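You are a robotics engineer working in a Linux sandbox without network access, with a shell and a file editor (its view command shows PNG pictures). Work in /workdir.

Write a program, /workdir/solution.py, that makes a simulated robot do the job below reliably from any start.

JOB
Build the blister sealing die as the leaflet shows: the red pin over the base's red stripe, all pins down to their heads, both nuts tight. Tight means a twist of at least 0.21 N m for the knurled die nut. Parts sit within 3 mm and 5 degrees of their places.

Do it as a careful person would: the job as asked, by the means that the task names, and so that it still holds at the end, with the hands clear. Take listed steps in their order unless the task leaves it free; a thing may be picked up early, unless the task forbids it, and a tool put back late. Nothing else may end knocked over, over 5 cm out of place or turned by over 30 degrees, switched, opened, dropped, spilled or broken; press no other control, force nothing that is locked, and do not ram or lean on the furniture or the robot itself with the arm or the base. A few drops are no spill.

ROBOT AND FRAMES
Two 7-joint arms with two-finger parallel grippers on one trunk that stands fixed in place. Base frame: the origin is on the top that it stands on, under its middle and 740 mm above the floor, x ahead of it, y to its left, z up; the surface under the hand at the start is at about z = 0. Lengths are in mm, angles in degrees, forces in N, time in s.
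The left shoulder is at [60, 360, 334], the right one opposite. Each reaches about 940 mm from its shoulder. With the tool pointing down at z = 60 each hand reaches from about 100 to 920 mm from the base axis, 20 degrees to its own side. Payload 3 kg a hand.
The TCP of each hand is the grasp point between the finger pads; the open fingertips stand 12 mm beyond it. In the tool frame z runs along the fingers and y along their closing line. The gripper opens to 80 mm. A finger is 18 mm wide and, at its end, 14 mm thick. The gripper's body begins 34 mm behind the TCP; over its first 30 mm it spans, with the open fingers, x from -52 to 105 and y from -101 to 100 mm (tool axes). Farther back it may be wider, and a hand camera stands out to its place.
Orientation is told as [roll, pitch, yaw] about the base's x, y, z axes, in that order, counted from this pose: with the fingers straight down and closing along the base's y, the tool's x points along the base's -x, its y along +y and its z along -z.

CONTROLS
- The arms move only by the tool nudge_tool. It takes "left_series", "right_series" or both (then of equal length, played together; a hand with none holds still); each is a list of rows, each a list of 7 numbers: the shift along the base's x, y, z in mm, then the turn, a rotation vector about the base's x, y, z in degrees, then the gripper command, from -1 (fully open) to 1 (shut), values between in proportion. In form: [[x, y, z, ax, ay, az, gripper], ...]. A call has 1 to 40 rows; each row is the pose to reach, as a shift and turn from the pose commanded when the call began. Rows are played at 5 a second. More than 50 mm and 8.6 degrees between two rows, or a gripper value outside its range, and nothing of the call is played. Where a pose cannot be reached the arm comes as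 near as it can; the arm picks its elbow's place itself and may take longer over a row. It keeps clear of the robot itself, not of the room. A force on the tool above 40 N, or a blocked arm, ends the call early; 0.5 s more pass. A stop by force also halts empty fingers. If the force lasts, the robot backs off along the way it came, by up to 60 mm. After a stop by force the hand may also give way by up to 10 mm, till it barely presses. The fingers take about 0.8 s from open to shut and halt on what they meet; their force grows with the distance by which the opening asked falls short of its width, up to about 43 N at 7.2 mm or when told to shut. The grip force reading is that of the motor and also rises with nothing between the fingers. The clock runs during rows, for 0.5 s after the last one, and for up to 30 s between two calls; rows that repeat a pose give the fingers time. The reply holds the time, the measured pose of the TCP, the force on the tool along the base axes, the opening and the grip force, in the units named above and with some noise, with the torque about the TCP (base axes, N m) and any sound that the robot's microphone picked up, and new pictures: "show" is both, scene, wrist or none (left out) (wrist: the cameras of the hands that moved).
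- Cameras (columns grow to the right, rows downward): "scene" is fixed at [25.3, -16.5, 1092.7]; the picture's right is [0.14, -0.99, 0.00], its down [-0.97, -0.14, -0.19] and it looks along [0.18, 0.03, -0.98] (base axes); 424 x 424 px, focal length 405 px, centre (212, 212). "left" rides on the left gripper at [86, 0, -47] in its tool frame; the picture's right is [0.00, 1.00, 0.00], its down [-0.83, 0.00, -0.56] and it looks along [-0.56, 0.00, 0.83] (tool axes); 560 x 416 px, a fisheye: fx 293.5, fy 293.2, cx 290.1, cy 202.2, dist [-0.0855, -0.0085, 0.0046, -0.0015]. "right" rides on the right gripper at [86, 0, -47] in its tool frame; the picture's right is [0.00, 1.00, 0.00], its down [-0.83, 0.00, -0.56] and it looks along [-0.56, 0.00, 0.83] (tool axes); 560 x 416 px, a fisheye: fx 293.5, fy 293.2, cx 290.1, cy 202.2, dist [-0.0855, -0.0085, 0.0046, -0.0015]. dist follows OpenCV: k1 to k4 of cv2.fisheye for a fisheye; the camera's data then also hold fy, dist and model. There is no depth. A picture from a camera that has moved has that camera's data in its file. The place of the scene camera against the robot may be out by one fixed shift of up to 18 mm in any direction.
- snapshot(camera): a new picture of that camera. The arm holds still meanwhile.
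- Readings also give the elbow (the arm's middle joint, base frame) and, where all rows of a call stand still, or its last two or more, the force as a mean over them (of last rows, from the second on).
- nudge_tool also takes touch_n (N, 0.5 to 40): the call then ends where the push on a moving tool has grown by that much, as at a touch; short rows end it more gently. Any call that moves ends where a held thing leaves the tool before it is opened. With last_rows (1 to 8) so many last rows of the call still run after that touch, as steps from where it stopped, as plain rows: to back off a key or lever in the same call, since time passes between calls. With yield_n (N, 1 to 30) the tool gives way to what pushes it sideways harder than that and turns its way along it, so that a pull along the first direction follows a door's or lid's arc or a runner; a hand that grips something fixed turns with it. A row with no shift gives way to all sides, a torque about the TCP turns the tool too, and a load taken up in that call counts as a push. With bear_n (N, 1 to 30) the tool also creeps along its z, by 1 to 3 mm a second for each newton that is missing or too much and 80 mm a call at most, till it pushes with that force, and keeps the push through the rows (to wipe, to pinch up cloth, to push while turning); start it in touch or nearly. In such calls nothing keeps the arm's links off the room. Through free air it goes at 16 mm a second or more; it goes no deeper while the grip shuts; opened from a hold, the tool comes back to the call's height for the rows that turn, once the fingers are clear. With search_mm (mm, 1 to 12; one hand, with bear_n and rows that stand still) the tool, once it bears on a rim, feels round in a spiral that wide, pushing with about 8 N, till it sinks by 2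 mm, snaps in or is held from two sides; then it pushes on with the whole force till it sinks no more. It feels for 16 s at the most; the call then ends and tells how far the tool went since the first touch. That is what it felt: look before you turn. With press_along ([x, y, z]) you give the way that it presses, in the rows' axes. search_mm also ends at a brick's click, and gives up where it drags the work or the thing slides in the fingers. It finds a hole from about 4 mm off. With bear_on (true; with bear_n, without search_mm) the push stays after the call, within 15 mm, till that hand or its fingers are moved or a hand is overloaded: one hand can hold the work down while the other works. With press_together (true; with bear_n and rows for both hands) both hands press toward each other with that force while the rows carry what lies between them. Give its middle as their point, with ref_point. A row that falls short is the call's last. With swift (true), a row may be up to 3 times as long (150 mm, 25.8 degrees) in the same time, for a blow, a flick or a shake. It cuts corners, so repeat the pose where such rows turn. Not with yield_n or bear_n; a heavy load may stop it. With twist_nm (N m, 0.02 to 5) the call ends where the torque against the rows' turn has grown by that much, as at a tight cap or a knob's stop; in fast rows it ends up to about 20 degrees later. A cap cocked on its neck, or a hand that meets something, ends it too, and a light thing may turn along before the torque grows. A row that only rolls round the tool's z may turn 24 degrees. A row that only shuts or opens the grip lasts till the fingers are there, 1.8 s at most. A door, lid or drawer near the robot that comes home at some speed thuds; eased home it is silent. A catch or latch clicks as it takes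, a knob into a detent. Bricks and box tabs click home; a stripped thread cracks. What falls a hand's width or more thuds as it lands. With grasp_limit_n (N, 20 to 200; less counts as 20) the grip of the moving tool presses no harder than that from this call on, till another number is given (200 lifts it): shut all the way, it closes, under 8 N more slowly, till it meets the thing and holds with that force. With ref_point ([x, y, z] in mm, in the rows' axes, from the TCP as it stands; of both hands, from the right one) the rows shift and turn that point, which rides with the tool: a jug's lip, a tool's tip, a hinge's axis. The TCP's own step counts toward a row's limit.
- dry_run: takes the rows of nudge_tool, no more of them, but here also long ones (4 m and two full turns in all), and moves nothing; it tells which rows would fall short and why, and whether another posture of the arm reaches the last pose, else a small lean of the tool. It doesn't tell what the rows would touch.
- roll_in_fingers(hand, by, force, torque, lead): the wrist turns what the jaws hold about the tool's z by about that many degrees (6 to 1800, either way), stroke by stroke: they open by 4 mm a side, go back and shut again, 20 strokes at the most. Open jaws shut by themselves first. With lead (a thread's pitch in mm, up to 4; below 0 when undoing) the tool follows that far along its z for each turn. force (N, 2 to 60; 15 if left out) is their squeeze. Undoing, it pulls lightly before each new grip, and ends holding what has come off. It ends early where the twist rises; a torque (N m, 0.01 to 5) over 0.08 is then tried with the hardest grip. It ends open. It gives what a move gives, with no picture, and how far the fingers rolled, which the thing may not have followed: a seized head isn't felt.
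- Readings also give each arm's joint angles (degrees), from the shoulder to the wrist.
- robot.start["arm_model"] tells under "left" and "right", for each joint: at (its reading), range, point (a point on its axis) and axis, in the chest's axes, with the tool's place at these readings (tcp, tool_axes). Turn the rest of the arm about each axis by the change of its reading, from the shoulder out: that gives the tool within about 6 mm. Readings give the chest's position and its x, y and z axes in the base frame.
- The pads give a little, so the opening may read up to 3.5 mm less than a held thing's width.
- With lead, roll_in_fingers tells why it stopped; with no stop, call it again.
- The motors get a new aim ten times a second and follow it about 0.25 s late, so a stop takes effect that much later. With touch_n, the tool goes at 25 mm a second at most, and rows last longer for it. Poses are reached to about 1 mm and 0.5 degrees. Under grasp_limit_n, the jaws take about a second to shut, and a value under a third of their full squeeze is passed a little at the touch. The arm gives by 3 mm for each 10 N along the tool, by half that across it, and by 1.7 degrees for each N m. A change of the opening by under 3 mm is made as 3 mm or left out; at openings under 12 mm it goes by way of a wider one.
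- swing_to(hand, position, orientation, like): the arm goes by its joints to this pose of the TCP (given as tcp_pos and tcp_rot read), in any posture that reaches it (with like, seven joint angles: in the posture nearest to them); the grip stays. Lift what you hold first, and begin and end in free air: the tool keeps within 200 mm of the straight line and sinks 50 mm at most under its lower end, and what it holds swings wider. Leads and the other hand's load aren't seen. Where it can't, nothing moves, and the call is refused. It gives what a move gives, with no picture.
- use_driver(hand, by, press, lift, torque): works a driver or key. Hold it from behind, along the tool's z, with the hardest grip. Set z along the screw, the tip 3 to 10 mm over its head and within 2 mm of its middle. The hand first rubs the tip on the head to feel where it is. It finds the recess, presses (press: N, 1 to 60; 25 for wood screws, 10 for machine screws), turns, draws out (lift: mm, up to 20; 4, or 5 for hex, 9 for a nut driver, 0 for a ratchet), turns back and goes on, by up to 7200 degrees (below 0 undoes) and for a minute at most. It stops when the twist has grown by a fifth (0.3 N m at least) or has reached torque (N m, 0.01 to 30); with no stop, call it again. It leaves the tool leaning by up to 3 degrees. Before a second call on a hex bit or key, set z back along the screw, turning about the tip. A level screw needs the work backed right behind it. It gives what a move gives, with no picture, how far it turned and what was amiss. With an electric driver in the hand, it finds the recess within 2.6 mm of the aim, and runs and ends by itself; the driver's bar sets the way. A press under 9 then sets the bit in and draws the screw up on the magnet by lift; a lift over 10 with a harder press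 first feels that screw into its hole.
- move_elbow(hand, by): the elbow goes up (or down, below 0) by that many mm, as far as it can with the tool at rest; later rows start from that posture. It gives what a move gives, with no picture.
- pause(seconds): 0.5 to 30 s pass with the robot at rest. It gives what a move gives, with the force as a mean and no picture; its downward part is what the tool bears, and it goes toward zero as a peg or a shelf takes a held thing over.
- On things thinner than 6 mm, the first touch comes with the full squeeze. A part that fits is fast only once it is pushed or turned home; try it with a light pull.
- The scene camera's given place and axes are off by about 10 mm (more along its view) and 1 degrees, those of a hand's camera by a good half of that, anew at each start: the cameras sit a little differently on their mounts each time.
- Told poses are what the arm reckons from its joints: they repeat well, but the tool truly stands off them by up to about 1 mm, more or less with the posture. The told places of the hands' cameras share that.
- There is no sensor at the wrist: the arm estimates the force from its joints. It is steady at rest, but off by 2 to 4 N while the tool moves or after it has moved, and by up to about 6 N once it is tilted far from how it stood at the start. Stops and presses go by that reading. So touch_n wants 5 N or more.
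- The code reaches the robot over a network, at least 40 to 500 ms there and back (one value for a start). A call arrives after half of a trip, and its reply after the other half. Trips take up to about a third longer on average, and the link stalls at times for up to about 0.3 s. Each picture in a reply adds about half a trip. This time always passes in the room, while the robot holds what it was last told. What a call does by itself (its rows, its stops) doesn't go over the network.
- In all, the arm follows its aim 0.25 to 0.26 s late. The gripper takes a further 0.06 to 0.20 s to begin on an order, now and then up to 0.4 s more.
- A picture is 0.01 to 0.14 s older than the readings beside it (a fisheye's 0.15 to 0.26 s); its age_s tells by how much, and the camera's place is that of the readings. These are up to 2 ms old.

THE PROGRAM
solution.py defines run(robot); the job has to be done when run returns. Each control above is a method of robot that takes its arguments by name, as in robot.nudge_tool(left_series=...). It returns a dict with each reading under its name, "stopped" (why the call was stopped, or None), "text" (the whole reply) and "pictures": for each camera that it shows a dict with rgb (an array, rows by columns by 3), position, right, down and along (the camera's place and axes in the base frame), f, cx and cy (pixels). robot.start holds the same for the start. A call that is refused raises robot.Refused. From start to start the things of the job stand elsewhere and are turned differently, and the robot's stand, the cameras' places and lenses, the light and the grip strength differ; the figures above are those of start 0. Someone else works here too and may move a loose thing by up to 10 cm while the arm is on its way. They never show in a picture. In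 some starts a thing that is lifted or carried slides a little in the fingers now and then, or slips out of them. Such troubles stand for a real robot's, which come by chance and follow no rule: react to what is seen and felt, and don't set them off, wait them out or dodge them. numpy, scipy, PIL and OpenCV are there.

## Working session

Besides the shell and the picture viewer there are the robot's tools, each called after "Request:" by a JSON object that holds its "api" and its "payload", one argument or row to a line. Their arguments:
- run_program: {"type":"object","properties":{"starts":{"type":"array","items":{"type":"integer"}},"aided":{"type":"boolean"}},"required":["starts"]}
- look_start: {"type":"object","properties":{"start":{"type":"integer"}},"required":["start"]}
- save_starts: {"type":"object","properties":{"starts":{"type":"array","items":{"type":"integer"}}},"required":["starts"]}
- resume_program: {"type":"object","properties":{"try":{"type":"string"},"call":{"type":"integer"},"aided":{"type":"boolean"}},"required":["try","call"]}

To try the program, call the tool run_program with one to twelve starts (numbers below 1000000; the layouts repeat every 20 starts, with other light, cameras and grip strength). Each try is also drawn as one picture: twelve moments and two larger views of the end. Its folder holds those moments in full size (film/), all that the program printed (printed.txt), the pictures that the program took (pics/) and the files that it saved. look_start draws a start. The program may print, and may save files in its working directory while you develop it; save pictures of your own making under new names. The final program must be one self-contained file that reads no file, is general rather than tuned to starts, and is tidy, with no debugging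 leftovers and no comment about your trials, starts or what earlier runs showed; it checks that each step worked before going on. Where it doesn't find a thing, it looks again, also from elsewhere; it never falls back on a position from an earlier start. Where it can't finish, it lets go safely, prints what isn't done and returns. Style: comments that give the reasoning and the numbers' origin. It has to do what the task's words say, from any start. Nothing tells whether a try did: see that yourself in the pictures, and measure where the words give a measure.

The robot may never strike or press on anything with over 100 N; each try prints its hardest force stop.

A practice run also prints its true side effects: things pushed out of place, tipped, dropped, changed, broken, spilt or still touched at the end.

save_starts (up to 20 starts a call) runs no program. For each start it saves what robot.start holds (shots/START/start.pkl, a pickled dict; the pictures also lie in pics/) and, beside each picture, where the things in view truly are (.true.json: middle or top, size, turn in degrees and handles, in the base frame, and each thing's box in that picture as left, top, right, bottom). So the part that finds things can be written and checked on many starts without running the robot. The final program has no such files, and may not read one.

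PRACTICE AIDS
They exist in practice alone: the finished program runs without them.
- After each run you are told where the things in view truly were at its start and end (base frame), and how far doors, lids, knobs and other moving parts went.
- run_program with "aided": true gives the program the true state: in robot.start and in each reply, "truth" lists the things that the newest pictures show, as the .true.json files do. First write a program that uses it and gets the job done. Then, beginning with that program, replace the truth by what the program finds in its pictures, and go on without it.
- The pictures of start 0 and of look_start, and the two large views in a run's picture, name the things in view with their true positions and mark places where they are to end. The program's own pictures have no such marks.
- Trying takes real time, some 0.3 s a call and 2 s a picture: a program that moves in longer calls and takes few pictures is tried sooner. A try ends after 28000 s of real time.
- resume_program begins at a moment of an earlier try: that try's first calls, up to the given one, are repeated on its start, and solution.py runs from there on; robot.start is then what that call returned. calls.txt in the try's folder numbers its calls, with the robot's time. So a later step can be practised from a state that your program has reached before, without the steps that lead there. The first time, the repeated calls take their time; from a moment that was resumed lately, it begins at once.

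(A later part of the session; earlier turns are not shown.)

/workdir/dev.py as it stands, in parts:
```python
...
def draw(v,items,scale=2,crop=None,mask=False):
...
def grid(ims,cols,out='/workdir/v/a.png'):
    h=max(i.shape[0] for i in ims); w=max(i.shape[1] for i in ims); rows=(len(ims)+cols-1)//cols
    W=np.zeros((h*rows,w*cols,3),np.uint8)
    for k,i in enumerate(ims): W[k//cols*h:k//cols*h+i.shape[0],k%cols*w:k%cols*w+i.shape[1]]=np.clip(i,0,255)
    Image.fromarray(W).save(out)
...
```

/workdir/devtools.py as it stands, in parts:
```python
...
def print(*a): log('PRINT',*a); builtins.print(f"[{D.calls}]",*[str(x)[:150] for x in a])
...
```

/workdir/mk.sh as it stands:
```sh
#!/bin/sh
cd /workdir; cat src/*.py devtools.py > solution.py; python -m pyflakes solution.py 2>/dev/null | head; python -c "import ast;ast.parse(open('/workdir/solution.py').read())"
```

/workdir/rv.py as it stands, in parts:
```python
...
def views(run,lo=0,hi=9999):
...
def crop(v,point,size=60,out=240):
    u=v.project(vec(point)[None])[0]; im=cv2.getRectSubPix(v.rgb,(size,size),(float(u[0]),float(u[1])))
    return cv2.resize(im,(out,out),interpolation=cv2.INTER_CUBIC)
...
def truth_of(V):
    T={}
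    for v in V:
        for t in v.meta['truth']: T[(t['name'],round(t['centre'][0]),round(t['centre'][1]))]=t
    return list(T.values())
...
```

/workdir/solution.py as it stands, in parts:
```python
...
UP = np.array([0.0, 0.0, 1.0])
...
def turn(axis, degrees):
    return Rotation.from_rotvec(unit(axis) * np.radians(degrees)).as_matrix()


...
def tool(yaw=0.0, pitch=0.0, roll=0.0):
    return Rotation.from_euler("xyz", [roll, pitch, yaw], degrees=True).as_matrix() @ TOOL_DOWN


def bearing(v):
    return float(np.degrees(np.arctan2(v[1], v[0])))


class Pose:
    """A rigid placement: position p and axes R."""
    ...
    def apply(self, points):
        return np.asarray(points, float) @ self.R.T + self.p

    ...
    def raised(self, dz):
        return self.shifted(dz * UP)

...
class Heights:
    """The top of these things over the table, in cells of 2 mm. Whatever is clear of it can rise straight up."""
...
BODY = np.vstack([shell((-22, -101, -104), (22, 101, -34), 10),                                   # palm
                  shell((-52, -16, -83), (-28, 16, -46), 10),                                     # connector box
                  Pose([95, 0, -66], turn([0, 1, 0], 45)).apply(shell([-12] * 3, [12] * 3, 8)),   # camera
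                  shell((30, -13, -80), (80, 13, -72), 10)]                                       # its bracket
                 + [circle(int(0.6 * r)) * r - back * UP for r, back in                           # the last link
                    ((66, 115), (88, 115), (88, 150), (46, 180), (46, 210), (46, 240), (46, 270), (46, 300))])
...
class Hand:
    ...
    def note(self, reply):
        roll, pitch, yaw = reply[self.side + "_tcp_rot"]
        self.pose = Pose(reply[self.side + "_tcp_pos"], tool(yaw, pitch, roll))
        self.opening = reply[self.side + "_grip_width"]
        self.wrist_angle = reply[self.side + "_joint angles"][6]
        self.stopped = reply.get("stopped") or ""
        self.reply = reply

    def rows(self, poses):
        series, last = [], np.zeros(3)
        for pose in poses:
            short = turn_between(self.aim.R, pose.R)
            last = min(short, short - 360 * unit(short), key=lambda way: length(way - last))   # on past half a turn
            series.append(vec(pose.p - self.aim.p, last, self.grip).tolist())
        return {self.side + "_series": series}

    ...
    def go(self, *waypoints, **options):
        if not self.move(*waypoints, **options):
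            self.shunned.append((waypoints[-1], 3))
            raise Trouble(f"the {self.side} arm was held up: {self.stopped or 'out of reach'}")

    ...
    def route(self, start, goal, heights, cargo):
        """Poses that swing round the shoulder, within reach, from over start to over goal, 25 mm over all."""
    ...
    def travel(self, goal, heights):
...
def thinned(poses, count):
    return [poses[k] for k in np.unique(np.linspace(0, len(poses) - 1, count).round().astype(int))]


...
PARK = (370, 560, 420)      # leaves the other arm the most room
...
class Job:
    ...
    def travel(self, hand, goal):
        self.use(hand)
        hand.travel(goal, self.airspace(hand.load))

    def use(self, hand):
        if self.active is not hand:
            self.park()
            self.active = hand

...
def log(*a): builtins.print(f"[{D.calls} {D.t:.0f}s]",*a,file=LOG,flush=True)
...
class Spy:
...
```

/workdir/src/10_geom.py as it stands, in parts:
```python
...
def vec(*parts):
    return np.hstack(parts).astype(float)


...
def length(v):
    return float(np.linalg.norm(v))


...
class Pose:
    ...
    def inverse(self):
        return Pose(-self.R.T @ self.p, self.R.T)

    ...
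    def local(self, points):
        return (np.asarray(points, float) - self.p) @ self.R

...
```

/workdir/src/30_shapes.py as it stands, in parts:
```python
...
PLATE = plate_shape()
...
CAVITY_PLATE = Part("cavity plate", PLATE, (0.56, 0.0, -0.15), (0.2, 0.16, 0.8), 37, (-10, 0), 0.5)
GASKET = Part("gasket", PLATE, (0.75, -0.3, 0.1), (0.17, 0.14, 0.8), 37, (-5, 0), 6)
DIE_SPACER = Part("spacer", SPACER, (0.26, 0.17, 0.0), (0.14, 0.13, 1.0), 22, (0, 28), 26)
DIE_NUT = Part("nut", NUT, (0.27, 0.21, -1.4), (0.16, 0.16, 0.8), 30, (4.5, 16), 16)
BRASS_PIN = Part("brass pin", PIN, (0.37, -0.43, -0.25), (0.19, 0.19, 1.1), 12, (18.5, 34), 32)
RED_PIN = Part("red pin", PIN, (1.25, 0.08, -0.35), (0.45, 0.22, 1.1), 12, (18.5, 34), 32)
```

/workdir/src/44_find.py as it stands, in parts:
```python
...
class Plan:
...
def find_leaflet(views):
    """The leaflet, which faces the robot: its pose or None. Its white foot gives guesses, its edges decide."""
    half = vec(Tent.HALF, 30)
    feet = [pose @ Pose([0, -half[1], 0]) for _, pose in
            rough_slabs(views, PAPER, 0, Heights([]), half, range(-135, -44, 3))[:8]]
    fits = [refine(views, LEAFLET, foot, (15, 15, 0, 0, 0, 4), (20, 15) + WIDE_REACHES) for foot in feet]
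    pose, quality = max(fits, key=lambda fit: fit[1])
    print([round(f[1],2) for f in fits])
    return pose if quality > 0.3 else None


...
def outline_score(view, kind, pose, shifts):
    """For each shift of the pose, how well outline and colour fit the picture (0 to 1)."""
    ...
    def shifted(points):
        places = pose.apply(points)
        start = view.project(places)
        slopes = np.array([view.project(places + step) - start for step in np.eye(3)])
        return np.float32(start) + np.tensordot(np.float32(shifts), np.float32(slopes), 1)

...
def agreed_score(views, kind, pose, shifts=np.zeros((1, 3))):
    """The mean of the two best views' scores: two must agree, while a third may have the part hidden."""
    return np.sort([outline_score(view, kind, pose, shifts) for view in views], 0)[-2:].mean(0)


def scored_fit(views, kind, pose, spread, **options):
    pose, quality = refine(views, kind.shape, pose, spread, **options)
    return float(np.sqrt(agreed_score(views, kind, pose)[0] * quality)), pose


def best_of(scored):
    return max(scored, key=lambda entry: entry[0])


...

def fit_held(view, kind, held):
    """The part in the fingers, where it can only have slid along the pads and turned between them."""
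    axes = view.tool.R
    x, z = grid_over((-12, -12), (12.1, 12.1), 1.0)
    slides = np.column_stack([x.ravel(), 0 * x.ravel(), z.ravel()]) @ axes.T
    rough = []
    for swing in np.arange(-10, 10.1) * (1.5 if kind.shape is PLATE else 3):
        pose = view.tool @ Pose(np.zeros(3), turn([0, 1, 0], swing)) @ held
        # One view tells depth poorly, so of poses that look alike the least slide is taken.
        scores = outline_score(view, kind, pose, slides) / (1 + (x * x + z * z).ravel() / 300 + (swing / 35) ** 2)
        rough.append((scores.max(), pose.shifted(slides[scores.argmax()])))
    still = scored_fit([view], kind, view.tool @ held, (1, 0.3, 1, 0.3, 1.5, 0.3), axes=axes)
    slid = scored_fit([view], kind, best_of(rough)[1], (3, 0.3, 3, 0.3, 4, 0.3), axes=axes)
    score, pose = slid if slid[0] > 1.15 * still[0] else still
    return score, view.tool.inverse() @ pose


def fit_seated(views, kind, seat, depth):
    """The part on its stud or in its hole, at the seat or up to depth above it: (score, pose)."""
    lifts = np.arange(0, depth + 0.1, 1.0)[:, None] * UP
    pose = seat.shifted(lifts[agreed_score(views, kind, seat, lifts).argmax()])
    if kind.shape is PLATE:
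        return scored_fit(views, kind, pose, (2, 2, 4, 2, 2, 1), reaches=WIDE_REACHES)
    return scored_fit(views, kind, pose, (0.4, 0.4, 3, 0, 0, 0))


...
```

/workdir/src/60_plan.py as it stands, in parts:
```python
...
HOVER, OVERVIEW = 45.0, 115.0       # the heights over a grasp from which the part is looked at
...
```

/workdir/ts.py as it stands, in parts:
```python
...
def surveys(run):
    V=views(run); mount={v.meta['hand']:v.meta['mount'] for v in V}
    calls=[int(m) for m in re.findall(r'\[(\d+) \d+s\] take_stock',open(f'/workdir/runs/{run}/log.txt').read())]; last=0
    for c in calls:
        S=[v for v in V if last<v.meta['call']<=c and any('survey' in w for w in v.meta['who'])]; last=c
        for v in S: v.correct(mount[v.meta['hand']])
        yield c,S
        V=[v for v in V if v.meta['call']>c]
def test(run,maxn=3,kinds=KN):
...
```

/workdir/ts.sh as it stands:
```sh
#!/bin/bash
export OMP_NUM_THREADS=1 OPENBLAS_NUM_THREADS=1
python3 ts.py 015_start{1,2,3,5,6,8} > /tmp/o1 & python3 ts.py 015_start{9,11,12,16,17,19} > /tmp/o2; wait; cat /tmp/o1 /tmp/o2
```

```bash
cd /workdir && python3 - <<'E'
s=open('src/44_find.py').read()
s=s.replace("    print([round(f[1],2) for f in fits])\n","").replace("return pose if quality > 0.3 else None","return pose if quality > 0.48 else None")
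open('src/44_find.py','w').write(s)
E
cat > /tmp/a.py <<'E'
import sys; sys.path.insert(0,'/workdir')
from ts import *
ims=[]
for run,call,p in (('015_start8',313,(202,-134,65)),('015_start8',313,(198,-225,18)),('015_start16',193,(240,114,18)),('015_start12',166,(272,-78,18)),('015_start19',120,(385,-343,15))):
    S=[S for c,S in surveys(run) if c==call][0]
    print([t for t in truth_of(S) if length(vec(t['centre'])-p)<5])
    ims+=[crop(v,p,60,200) for v in S]
grid(ims,6)
E
python3 /tmp/a.py
```

```text
[{'name': 'brass guide pin', 'centre': [202.0, -134.0, 65.0], 'size': [12.0, 12.0, 36.0], 'yaw': -179.0, 'tilt': 26, 'foot_top_z': [45.0, 85.0]}]
[{'name': 'brass guide pin', 'centre': [198.0, -225.0, 18.0], 'size': [12.0, 12.0, 36.0], 'yaw': 53.0, 'tilt': 90, 'foot_top_z': [10.0, 27.0]}]
[{'name': 'brass guide pin', 'centre': [240.0, 114.0, 18.0], 'size': [12.0, 12.0, 36.0], 'yaw': -122.0, 'tilt': 0, 'foot_top_z': [0.0, 36.0]}]
[{'name': 'brass guide pin', 'centre': [272.0, -78.0, 18.0], 'size': [12.0, 12.0, 36.0], 'yaw': 134.0, 'tilt': 90, 'foot_top_z': [11.0, 25.0]}]
[{'name': 'die spacer', 'centre': [385.0, -343.0, 15.0], 'size': [21.0, 21.0, 28.0], 'yaw': 138.0, 'tilt': 90, 'foot_top_z': [2.0, 28.0]}]
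```

View /workdir/v/a.png

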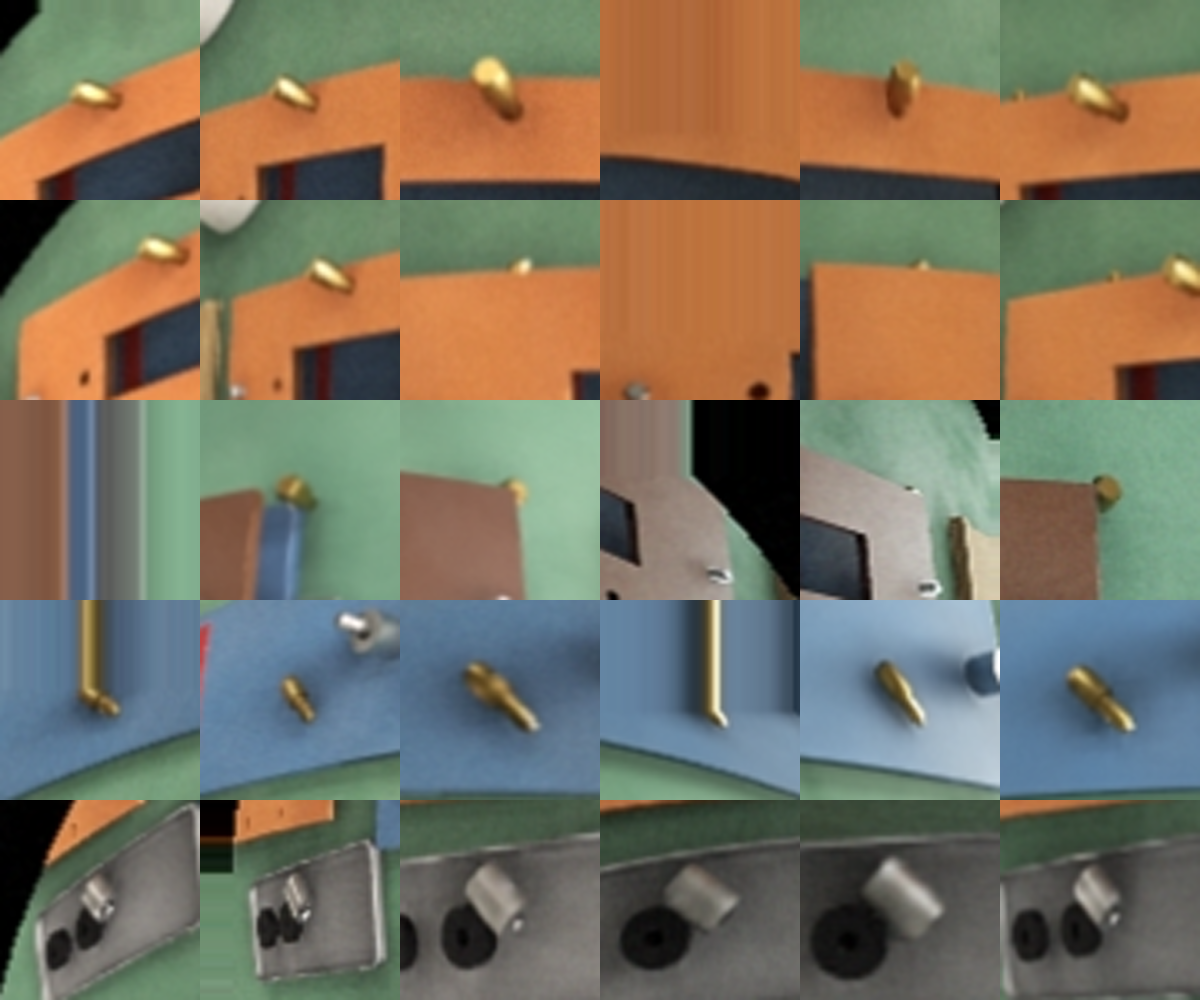

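```bash
cd /workdir && cat > exp_probe.py <<'E'

def run(robot):
    robot=Spy(robot); job=Job(robot); L,R=job.hands
    def q(h): return vec(h.reply[h.side+'_joint angles']).round()
    for hand in job.hands: hand.go(Pose(vec(hand.aim.p[:2], PARK[2]), hand.aim.R))
    for hand in job.hands[::-1]: job.use(hand)
    job.park()
    for h in job.hands: log('Q park',h.side,q(h),h.reply[h.side+'_elbow'])
    empty=Heights([])
    def dry(h,poses): 
        t=robot.r.dry_run(**h.rows(poses))['text']; return t
    def swing(h,p,rot,like):
        try:
            r=robot.r.swing_to(hand=h.side,position=list(map(float,p)),orientation=list(map(float,rot)),like=list(map(float,like))); h.note(r); h.aim=h.pose
            log('Q swing',h.side,q(h),h.pose.p,h.reply[h.side+'_elbow'],'t',r['time'],r['stopped'])
        except robot.Refused as e: log('Q refused',str(e)[:200])
    swing(L,(370,560,420),(0,0,0),(-33,-20,0,130,0,70,-33))
    swing(R,(370,-560,420),(0,0,0),(-33,-20,0,130,0,70,-33))
    import re
    def first(t):
        m=re.search(r'\(row (\d+): ([^;]*)',t); return (int(m[1]),m[2][-22:]) if m else (None,'')
    # toward the pole and the other arm's foot
    for h in (L,):
        for name,c,dirs in (('pole',(0,0),(0,45,80,-35)),('foot',(60,-360),(0,45,80))):
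            for d in dirs:
                u=turn(UP,d)[:,0]
                for yaw,pitch in ((0,0),(-45,0),(-90,0),(-135,0),(-179,0),(0,20),(-90,20),(-90,-20),(-179,-20)):
                    rs=np.arange(260,20,-10); ps_=[Pose(vec(c,25)+r*u,tool(yaw,pitch)) for r in rs]
                    way=thinned(h.route(h.aim,ps_[0].raised(100),empty,np.zeros((0,3))),10)
                    k,why=first(dry(h,way+ps_))
                    if k is None: log('P',name,d,yaw,pitch,'free'); continue
                    i=k-1-len(way)
                    if i<=0: log('P',name,d,yaw,pitch,'early',i,why); continue
                    last=ps_[i-1]; gap=np.hypot(*(last.apply(BODY)[:,:2]-c).T); j=gap.argmin()
                    log('P',name,d,yaw,pitch,'last ok r',rs[i-1],why,'body gap',round(gap[j]),BODY[j].round())
    # the far gasket under several parks
    for park,like in (((370,-560,420),(-33,-20,0,130,0,70,-33)),((250,-700,420),(-60,-20,0,130,0,70,-45)),((60,-760,420),(-90,-20,0,130,0,70,-45)),((100,-860,420),(-85,20,0,100,0,70,-45))):
        heading=bearing(vec(park)-R.shoulder); yaw=0 if park[0]>300 else heading+45
        R.travel(Pose(park,tool(yaw)),empty); log('Q moved',q(R),R.reply['right_elbow']); swing(R,park,(0,0,yaw),like)
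        for g in ((267,-465),(267,-415),(267,-365),(317,-465),(193,-415),(193,-315)):
            out=[]
            for off in (0,30):
                for lean in (0,-10,-20):
                    p=Pose([g[0],g[1]+off,27],tool(-90,lean))
                    way=thinned(L.route(L.aim,p.raised(115),empty,np.zeros((0,3))),10)
                    k,why=first(dry(L,way+[p.raised(115),p])); out.append('ok' if k is None else f'{k}{why[-6:]}')
            log('G',park,g,out)
    log('END')
E
./mk.sh && cat exp_probe.py >> solution.py && python3 -c "import solution"
```

```text
(no output)
```

Request:
{"api": "run_program", "payload": {
  "starts": [12],
  "aided": true
}}

```text
start 12: the program ran to its end; ended at 67 s after 222 calls; force stops 0; side effects: none; picture: runs/016_start12/film.png
truly, at the start (base frame, mm): brown cavity plate middle [230.0, 205.0, 21.0], turned -90.0 degrees; orange sealing gasket middle [230.0, -465.0, 19.0], turned -90.0 degrees; brass guide pin middle [313.0, -58.0, 16.0], turned 13.0 degrees; brass guide pin middle [502.0, 119.0, 18.0], turned -78.0 degrees; brass guide pin middle [406.0, -24.0, 18.0], turned -177.0 degrees; red stop pin middle [464.0, 144.0, 18.0], turned -153.0 degrees; die spacer middle [383.0, -220.0, 18.0], turned -93.0 degrees; die spacer middle [380.0, -270.0, 18.0], turned -93.0 degrees; knurled die nut middle [378.0, -319.0, 12.0], turned -93.0 degrees; knurled die nut middle [375.0, -374.0, 12.0], turned -93.0 degrees; leaflet middle [565.0, -182.0, 133.0], turned -91.0 degrees; die parts tray middle [379.0, -300.0, 6.0], turned -93.0 degrees
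truly, at the end (base frame, mm): brown cavity plate middle [230.0, 205.0, 21.0], turned -90.0 degrees; orange sealing gasket middle [230.0, -465.0, 19.0], turned -90.0 degrees; brass guide pin middle [313.0, -58.0, 16.0], turned 13.0 degrees; brass guide pin middle [502.0, 119.0, 18.0], turned -78.0 degrees; brass guide pin middle [406.0, -24.0, 18.0], turned -177.0 degrees; red stop pin middle [464.0, 144.0, 18.0], turned -153.0 degrees; die spacer middle [383.0, -220.0, 18.0], turned -93.0 degrees; die spacer middle [380.0, -270.0, 18.0], turned -93.0 degrees; knurled die nut middle [378.0, -319.0, 12.0], turned -93.0 degrees; knurled die nut middle [375.0, -374.0, 12.0], turned -93.0 degrees; green glue box middle [160.0, -1020.0, 21.0], turned 0.0 degrees; purple glue box middle [10.0, -1020.0, 14.0], turned 0.0 degrees
```

```bash
cd /workdir && grep -E "\] (Q|P|G) " runs/016_start12/log.txt | sed -E 's/^\[[0-9]+ [0-9]+s\] //; s/ +/ /g' | cut -c1-150
```

```text
Q park left [ -3. -39. -24. 138. -15. 78. -19.] [-78.8, 387.1, 628.0]
Q park right [-12. -36. -17. 139. -10. 77. -23.] [-67.0, -358.1, 635.1]
Q swing left [-33. -34. 0. 139. 0. 76. -33.] [370.2 560. 419.7] [-33.1, 299.0, 641.0] t 14.2 None
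Q swing right [-33. -35. 0. 139. 0. 76. -33.] [ 370.4 -559.6 420.1] [-34.0, -299.1, 641.0] t 15.7 None
P pole 0 0 0 last ok r 140 meet the robot's body body gap 28 [112. -4. -66.]
P pole 0 -45 0 last ok r 90 meet the robot's body body gap 6 [ 66. -58. -115.]
P pole 0 -90 0 last ok r 140 meet the robot's body body gap 39 [ 4. -101. -104.]
P pole 0 -135 0 last ok r 90 meet the robot's body body gap 6 [ -58. -66. -115.]
P pole 0 -179 0 last ok r 90 meet the robot's body body gap 3 [ -88. -0. -115.]
P pole 0 0 20 last ok r 100 meet the robot's body body gap 18 [112. -4. -66.]
P pole 0 -90 20 last ok r 140 meet the robot's body body gap 39 [ 13. -101. -34.]
P pole 0 -90 -20 last ok r 140 meet the robot's body body gap 39 [ -13. -101. -34.]
P pole 0 -179 -20 last ok r 80 meet the robot's body body gap 37 [ -88. -0. -115.]
P pole 45 0 0 early -2 (1 is at the shoulder)
P pole 45 -45 0 early -2 (1 is at the shoulder)
P pole 45 -90 0 early -2 (1 is at the shoulder)
P pole 45 -135 0 early -2 (1 is at the shoulder)
P pole 45 -179 0 early -2 (1 is at the shoulder)
P pole 45 0 20 last ok r 120 meet the robot's body body gap 66 [ 72. -50. -115.]
P pole 45 -90 20 last ok r 210 meet the robot's body body gap 91 [ -50. -72. -150.]
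P pole 45 -90 -20 early -4 meet the robot's body
P pole 45 -179 -20 last ok r 120 meet the robot's body body gap 67 [ -72. 50. -115.]
P pole 80 0 0 early -4 (1 is at the shoulder)
P pole 80 -45 0 early -4 meet the robot's body
P pole 80 -90 0 early -4 (1 is at the shoulder)
P pole 80 -135 0 early -4 (1 is at the shoulder)
P pole 80 -179 0 early -4 (1 is at the shoulder)
P pole 80 0 20 early -4 (1 is at the shoulder)
P pole 80 -90 20 early -3 (1 is at the shoulder)
P pole 80 -90 -20 early -5 (1 is at the shoulder)
P pole 80 -179 -20 early -4 meet the robot's body
P pole -35 0 0 last ok r 80 meet the robot's body body gap 8 [ 72. 50. -115.]
P pole -35 -45 0 last ok r 140 meet the robot's body body gap 29 [112. -12. -66.]
P pole -35 -90 0 last ok r 110 meet the robot's body body gap 22 [ 50. -72. -115.]
P pole -35 -135 0 last ok r 140 meet the robot's body body gap 37 [ -22. -101. -104.]
P pole -35 -179 0 last ok r 80 meet the robot's body body gap 8 [ -72. -50. -115.]
P pole -35 0 20 last ok r 80 meet the robot's body body gap 31 [ 82. 31. -115.]
P pole -35 -90 20 last ok r 100 meet the robot's body body gap 42 [ 66. -58. -115.]
P pole -35 -90 -20 last ok r 130 meet the robot's body body gap 19 [ 22. -101. -104.]
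P pole -35 -179 -20 last ok r 80 meet the robot's body body gap 31 [ -82. -31. -115.]
P foot 0 0 0 last ok r 210 meet the robot's body body gap 98 [112. -4. -66.]
P foot 0 -45 0 last ok r 170 meet the robot's body body gap 82 [ 66. -58. -115.]
P foot 0 -90 0 last ok r 210 meet the robot's body body gap 109 [ -4. -101. -104.]
P foot 0 -135 0 last ok r 170 meet the robot's body body gap 82 [ -66. -58. -115.]
P foot 0 -179 0 last ok r 160 uld meet the other arm body gap 72 [ -88. -0. -115.]
P foot 0 0 20 last ok r 180 meet the robot's body body gap 97 [112. -4. -66.]
P foot 0 -90 20 early -1 the arm is stretched
P foot 0 -90 -20 last ok r 210 meet the robot's body body gap 109 [ -13. -101. -34.]
P foot 0 -179 -20 last ok r 140 meet the robot's body body gap 97 [ -88. -0. -115.]
P foot 45 0 0 last ok r 170 uld meet the other arm body gap 82 [ 58. -66. -115.]
P foot 45 -45 0 last ok r 210 meet the robot's body body gap 109 [ -4. -101. -104.]
P foot 45 -90 0 last ok r 170 uld meet the other arm body gap 82 [ -66. -58. -115.]
P foot 45 -135 0 last ok r 160 uld meet the other arm body gap 72 [ -88. -0. -115.]
P foot 45 -179 0 last ok r 180 meet the robot's body body gap 92 [ -66. 58. -115.]
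P foot 45 0 20 last ok r 160 meet the robot's body body gap 105 [ 22. -101. -34.]
P foot 45 -90 20 last ok r 200 meet the robot's body body gap 81 [ -50. -72. -150.]
P foot 45 -90 -20 last ok r 150 meet the robot's body body gap 96 [ -72. -50. -115.]
P foot 45 -179 -20 last ok r 150 meet the robot's body body gap 96 [ -72. 50. -115.]
P foot 80 0 0 last ok r 210 meet the robot's body body gap 107 [ 22. -101. -104.]
P foot 80 -45 0 last ok r 180 meet the robot's body body gap 92 [ -50. -72. -115.]
P foot 80 -90 0 last ok r 160 uld meet the other arm body gap 72 [ -87. -11. -115.]
P foot 80 -135 0 last ok r 170 meet the robot's body body gap 82 [ -72. 50. -115.]
P foot 80 -179 0 last ok r 210 meet the robot's body body gap 107 [ -22. 101. -104.]
P foot 80 0 20 last ok r 200 meet the robot's body body gap 99 [ 22. -101. -34.]
P foot 80 -90 20 early -1 uld meet the other arm
P foot 80 -90 -20 last ok r 140 meet the robot's body body gap 96 [ -87. -11. -115.]
P foot 80 -179 -20 last ok r 200 meet the robot's body body gap 100 [-22. 101. -34.]
Q moved [-33. -35. -0. 139. -0. 76. -33.] [-34.0, -300.1, 640.9]
Q swing right [-33. -35. 0. 139. 0. 76. -33.] [ 370.2 -559.7 420. ] [-34.0, -300.1, 640.9] t 29.5 None
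G (370, -560, 420) (267, -465) ['10etched', '10er arm', '10er arm', '10er arm', '10er arm', '10er arm']
G (370, -560, 420) (267, -415) ['10er arm', '10er arm', '10er arm', '10er arm', '10er arm', 'ok']
G (370, -560, 420) (267, -365) ['10er arm', '10er arm', 'ok', '10er arm', 'ok', 'ok']
G (370, -560, 420) (317, -465) ['10etched', '10etched', '12etched', '10etched', '12etched', 'ok']
G (370, -560, 420) (193, -415) ['10er arm', '10er arm', '10er arm', '10er arm', '10er arm', '10er arm']
G (370, -560, 420) (193, -315) ['10er arm', '10er arm', '10s body', '10er arm', '10er arm', '10s body']
Q moved [-44. -32. -14. 136. -8. 76. -38.] [-25.0, -307.0, 644.8]
Q swing right [-60. -31. -1. 136. -0. 75. -45.] [ 250. -699.9 420.3] [13.1, -281.9, 648.0] t 40.6 None
G (250, -700, 420) (267, -465) ['10etched', '10er arm', '10er arm', '10er arm', '10er arm', '10er arm']
G (250, -700, 420) (267, -415) ['10er arm', '10er arm', '10er arm', '10er arm', '10er arm', 'ok']
G (250, -700, 420) (267, -365) ['10er arm', '10er arm', 'ok', '10er arm', 'ok', 'ok']
G (250, -700, 420) (317, -465) ['10etched', '10etched', '10er arm', '10etched', '10er arm', '10er arm']
G (250, -700, 420) (193, -415) ['10er arm', '10er arm', '10er arm', '10er arm', '10er arm', '10er arm']
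G (250, -700, 420) (193, -315) ['10er arm', '10er arm', '10er arm', '10er arm', '10er arm', '10s body']
Q moved [-74. -30. -13. 134. -7. 75. -39.] [18.0, -282.8, 649.0]
Q swing right [-87. -29. -2. 134. -1. 75. -44.] [ 60. -760. 420.1] [52.1, -281.0, 650.9] t 51.4 None
G (60, -760, 420) (267, -465) ['10etched', '10er arm', '10er arm', '10er arm', '10er arm', '10er arm']
G (60, -760, 420) (267, -415) ['10er arm', '10er arm', '10er arm', '10er arm', '10er arm', 'ok']
G (60, -760, 420) (267, -365) ['10er arm', 'ok', 'ok', '10er arm', 'ok', 'ok']
G (60, -760, 420) (317, -465) ['10etched', '10er arm', '10er arm', '10etched', '10er arm', '10er arm']
G (60, -760, 420) (193, -415) ['10er arm', '10er arm', '10er arm', '10er arm', '10er arm', '10er arm']
G (60, -760, 420) (193, -315) ['10er arm', '10er arm', '10s body', '10er arm', '10er arm', '10s body']
Q moved [-83. -11. -2. 118. -0. 73. -44.] [60.1, -383.1, 660.0]
Q swing right [-83. -11. -2. 118. -0. 73. -44.] [ 100.3 -860.3 420.3] [60.0, -382.0, 660.1] t 60.2 None
G (100, -860, 420) (267, -465) ['10etched', '10er arm', '10er arm', '10er arm', '10er arm', '10er arm']
G (100, -860, 420) (267, -415) ['10er arm', '10er arm', '10er arm', '10er arm', '10er arm', 'ok']
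G (100, -860, 420) (267, -365) ['10er arm', 'ok', 'ok', '10er arm', 'ok', 'ok']
G (100, -860, 420) (317, -465) ['10etched', '10er arm', '10er arm', '10etched', '10er arm', '10er arm']
G (100, -860, 420) (193, -415) ['10er arm', '10er arm', '10er arm', '10er arm', '10er arm', '10er arm']
G (100, -860, 420) (193, -315) ['10er arm', '10er arm', '10s body', '10er arm', '10er arm', '10s body']
```

```bash
cd /workdir
cat > th.py <<'E'
# offline test of fit_held: error of prior and of fit against the truth
from rv import *
K={k.name:k for k in (DIE_SPACER,BRASS_PIN,RED_PIN,DIE_NUT,CAVITY_PLATE,GASKET)}
def cases(runs):
    for run in runs:
        for v in views(run):
            m=v.meta
            if not m['load']: continue
            k=K[m['load'][0]]; held=Pose(*m['load'][1:]); n={'brass pin':'brass','red pin':'red stop'}.get(k.name,k.name.split()[0])
            mid=lambda p:p.apply(k.shape.middle+(k.band[0]/2*UP if k.shape is PLATE else 0))
            c=[t for t in m['truth'] if n in t['name']]
            if c: yield run,v,k,held,mid,min(c,key=lambda t:length(vec(t['centre'])-mid(v.tool@held)))
if __name__=='__main__':
    N=0
    for run,v,k,held,mid,t in cases(sys.argv[1:]):
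        s,h=fit_held(v,k,held); a,b=v.tool@held,v.tool@h; N+=1
        e0,e1=(v.tool.R.T@(mid(p)-t['centre']) for p in (a,b))
        if max(length(e0),length(e1))>2.6 or abs(a.tilt-t['tilt'])>3 or abs(b.tilt-t['tilt'])>3 or s<0.45:
            print(run[4:],v.meta['call'],k.name[:6],f"s {s:.2f} prior {e0.round(1)} fit {e1.round(1)} tilt {a.tilt:.0f} {b.tilt:.0f} true {t['tilt']}")
    print(N)
E
python3 th.py 015_start{1,2,3,5,6,8,9,11,12,16,17,19}
```

```text
start1 102 spacer s 0.70 prior [-0.5 -0.5 -4.8] fit [-0.3 -0.6 -1. ] tilt 0 0 true 0
start3 348 nut s 0.73 prior [-0.9  1.   0.1] fit [-2.7  1.4 -0.4] tilt 0 0 true 0
start5 195 brass  s 0.77 prior [ 1.3 -1.2 -2.4] fit [ 1.3 -1.3 -2.4] tilt 0 1 true 0
start12 202 brass  s 0.62 prior [-0.5 -0.5 -0.8] fit [-2.8  0.4  6.2] tilt 90 103 true 89
start12 208 brass  s 0.63 prior [-2.   0.1  6.8] fit [-2.1  0.2  6.1] tilt 90 91 true 76
start12 346 gasket s 0.50 prior [-0.1 -1.2 -0.5] fit [ 4.5 -1.2 12.5] tilt 0 6 true 0
start12 351 gasket s 0.50 prior [ 5.5 -0.7 12. ] fit [ 5.4 -0.7 12. ] tilt 0 0 true 7
start12 449 brass  s 0.25 prior [ 0.1 -0.9 -0.2] fit [-0.5 -0.9 -0.6] tilt 0 0 true 4
start16 75 spacer s 0.66 prior [-0.2 -0.5 -3.6] fit [ 0.2 -0.8 -2.2] tilt 0 0 true 0
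start16 137 cavity s 0.61 prior [-0.4  0.1 -7.3] fit [ 0.1  1.  -0.8] tilt 0 0 true 1
102
```

```bash
cd /workdir && cat > /tmp/a.py <<'E'
import sys; sys.path.insert(0,'/workdir')
from th import *
ims=[]
for run,v,k,held,mid,t in cases(['015_start12']):
    if v.meta['call'] in (202,346,449):
        s,h=fit_held(v,k,held); axes=v.tool.R
        still = scored_fit([v], k, v.tool @ held, (1, 0.3, 1, 0.3, 1.5, 0.3), axes=axes)
        print(v.meta['call'],s,still[0],agreed_score([v],k,still[1]),agreed_score([v],k,v.tool@h),held.p)
        sc,cr=(1,None) if k.shape is PLATE else (3,416)
        ims+=[draw(v,[(k.shape,p)],sc,cr) for p in (v.tool@held,still[1],v.tool@h)]
grid(ims,3)
E
python3 /tmp/a.py
```

```text
202 0.6207768234495357 0.2867636998654222 [0.19] [0.59] [26.15  0.    6.11]
346 0.5044217361539897 0.369895382462817 [0.2] [0.4] [-36.92 -37.5   27.53]
449 0.2537411650523596 0.2537411650523596 [0.19] [0.19] [20.29  0.   25.58]
```

View /workdir/v/a.png

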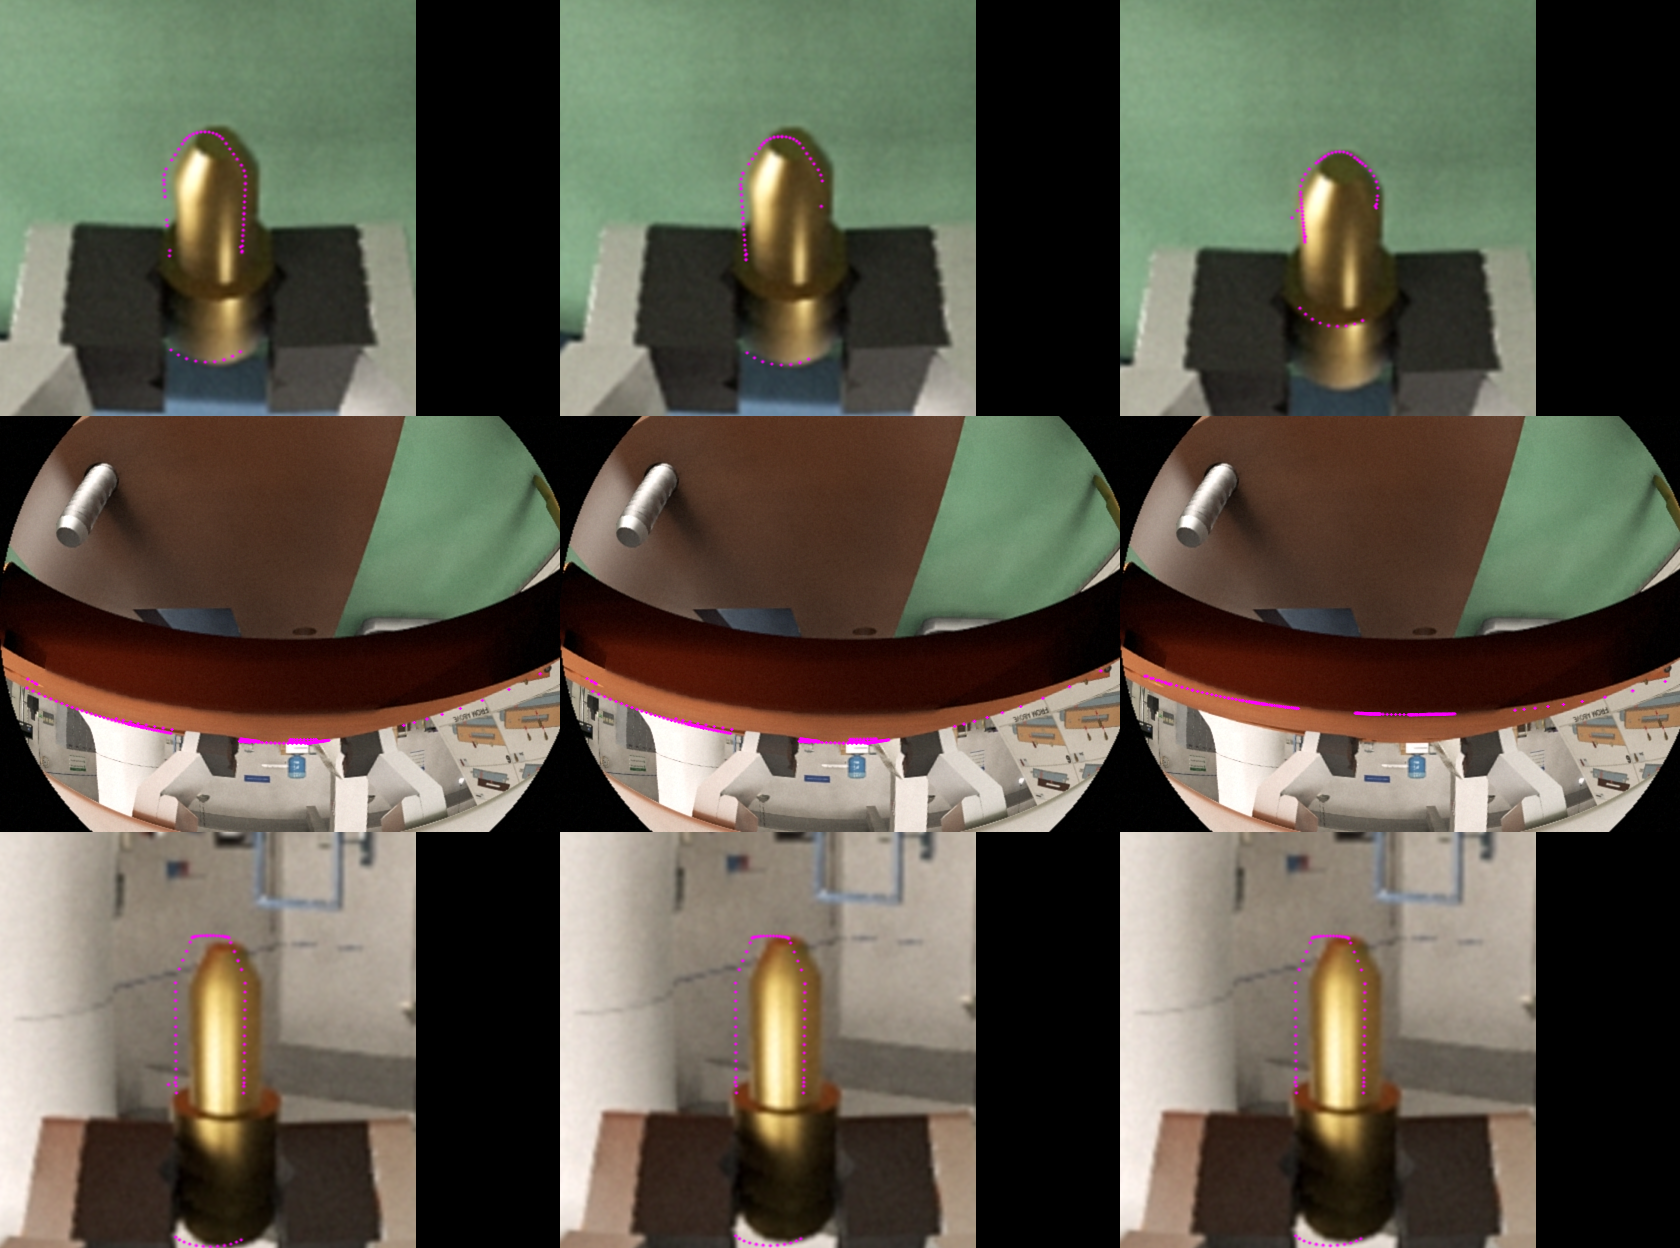

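```bash
cd /workdir && python3 - <<'E'
s=open('src/44_find.py').read()
a=s.index('def fit_held'); b=s.index('def fit_seated')
s=s[:a]+'''def fit_held(view, kind, held):
    """The part's pose in the fingers, where it can only have slid along the pads and turned between them."""
    axes, expected = view.tool.R, view.tool @ held
    if kind.shape is PLATE and expected.local(view.camera.p)[2] < 12:       # seen edge-on, it tells nothing
        return held
    x, y, z = np.meshgrid(np.arange(-12, 12.1), np.arange(-1.5, 1.6, 0.75), np.arange(-12, 12.1))
    slides = np.column_stack([x.ravel(), y.ravel(), z.ravel()])      # across the pads, by the tool's own error
    small = slides[np.abs(slides).max(1) < 2] @ axes.T
    pose = expected.shifted(small[outline_score(view, kind, expected, small).argmax()])
    still = scored_fit([view], kind, pose, (1, 0.4, 1, 0.3, 1.5, 0.3), axes=axes)
    rough = []
    for swing in np.arange(-10, 10.1) * (1.5 if kind.shape is PLATE else 3):
        pose = view.tool @ Pose(np.zeros(3), turn([0, 1, 0], swing)) @ held
        # One view tells depth poorly, so of poses that look alike the least slide is taken.
        scores = outline_score(view, kind, pose, slides @ axes.T) / (1 + (slides ** 2).sum(1) / 300 + (swing / 35) ** 2)
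        rough.append((scores.max(), pose.shifted(axes @ slides[scores.argmax()])))
    slid = scored_fit([view], kind, best_of(rough)[1], (3, 0.4, 3, 0.3, 4, 0.3), axes=axes)
    score, pose = slid if slid[0] > 1.15 * still[0] else still
    print(round(still[0],2),round(slid[0],2),end=' ') if still[0]<0.55 else 0
    return view.tool.inverse() @ pose if score > 0.4 else held


'''+s[b:]
open('src/44_find.py','w').write(s)
s=open('th.py').read()
s=s.replace("s,h=fit_held(v,k,held);","s=1;h=fit_held(v,k,held);").replace("N+=1","N+=1").replace("    print(N)","    print(N,np.sqrt((np.array(E)**2).mean(0)),np.median(np.abs(E),0))").replace("    N=0","    N=0;E=[]").replace("        if max(length(e0)","        E.append(vec(mid(a)-t['centre'],mid(b)-t['centre']))\n        if max(length(e0)")
open('th.py','w').write(s)
E
time python3 th.py 015_start{1,2,3,5,6,8,9,11,12,16,17,19}
```

```text
0.29 0.7 start1 102 spacer s 1.00 prior [-0.5 -0.5 -4.8] fit [-0.3 -0.6 -1. ] tilt 0 0 true 0
0.52 0.52 start3 348 nut s 1.00 prior [-0.9  1.   0.1] fit [-2.8  1.4 -0.3] tilt 0 0 true 0
start5 195 brass  s 1.00 prior [ 1.3 -1.2 -2.4] fit [ 1.3 -1.3 -2.4] tilt 0 1 true 0
0.51 0.5 start6 194 brass  s 1.00 prior [-0.  -0.7 -1.3] fit [ 0.7 -1.2 -2.3] tilt 1 2 true 1
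0.52 0.53 start11 74 spacer s 1.00 prior [ 0.9  0.4 -1.5] fit [ 1.4  0.  -2.2] tilt 0 1 true 0
start12 208 brass  s 1.00 prior [-2.   0.1  6.8] fit [-2.7  0.2  6.5] tilt 90 90 true 76
start12 351 gasket s 1.00 prior [ 5.5 -0.7 12. ] fit [ 5.5 -0.7 12. ] tilt 0 0 true 7
start12 449 brass  s 1.00 prior [ 0.1 -0.9 -0.2] fit [-1.5  0.9  0.3] tilt 0 1 true 4
0.54 0.56 start16 75 spacer s 1.00 prior [-0.2 -0.5 -3.6] fit [ 0.3 -0.8 -2.3] tilt 0 0 true 0
0.2 0.61 start16 137 cavity s 1.00 prior [-0.4  0.1 -7.3] fit [ 0.1  1.1 -0.8] tilt 0 1 true 1
0.5 0.5 102 [0.57 0.77 2.02 0.8  0.8  1.85] [0.36 0.46 0.88 0.53 0.5  1.  ]
real	0m23.636s
user	0m36.756s
sys	0m0.579s
```

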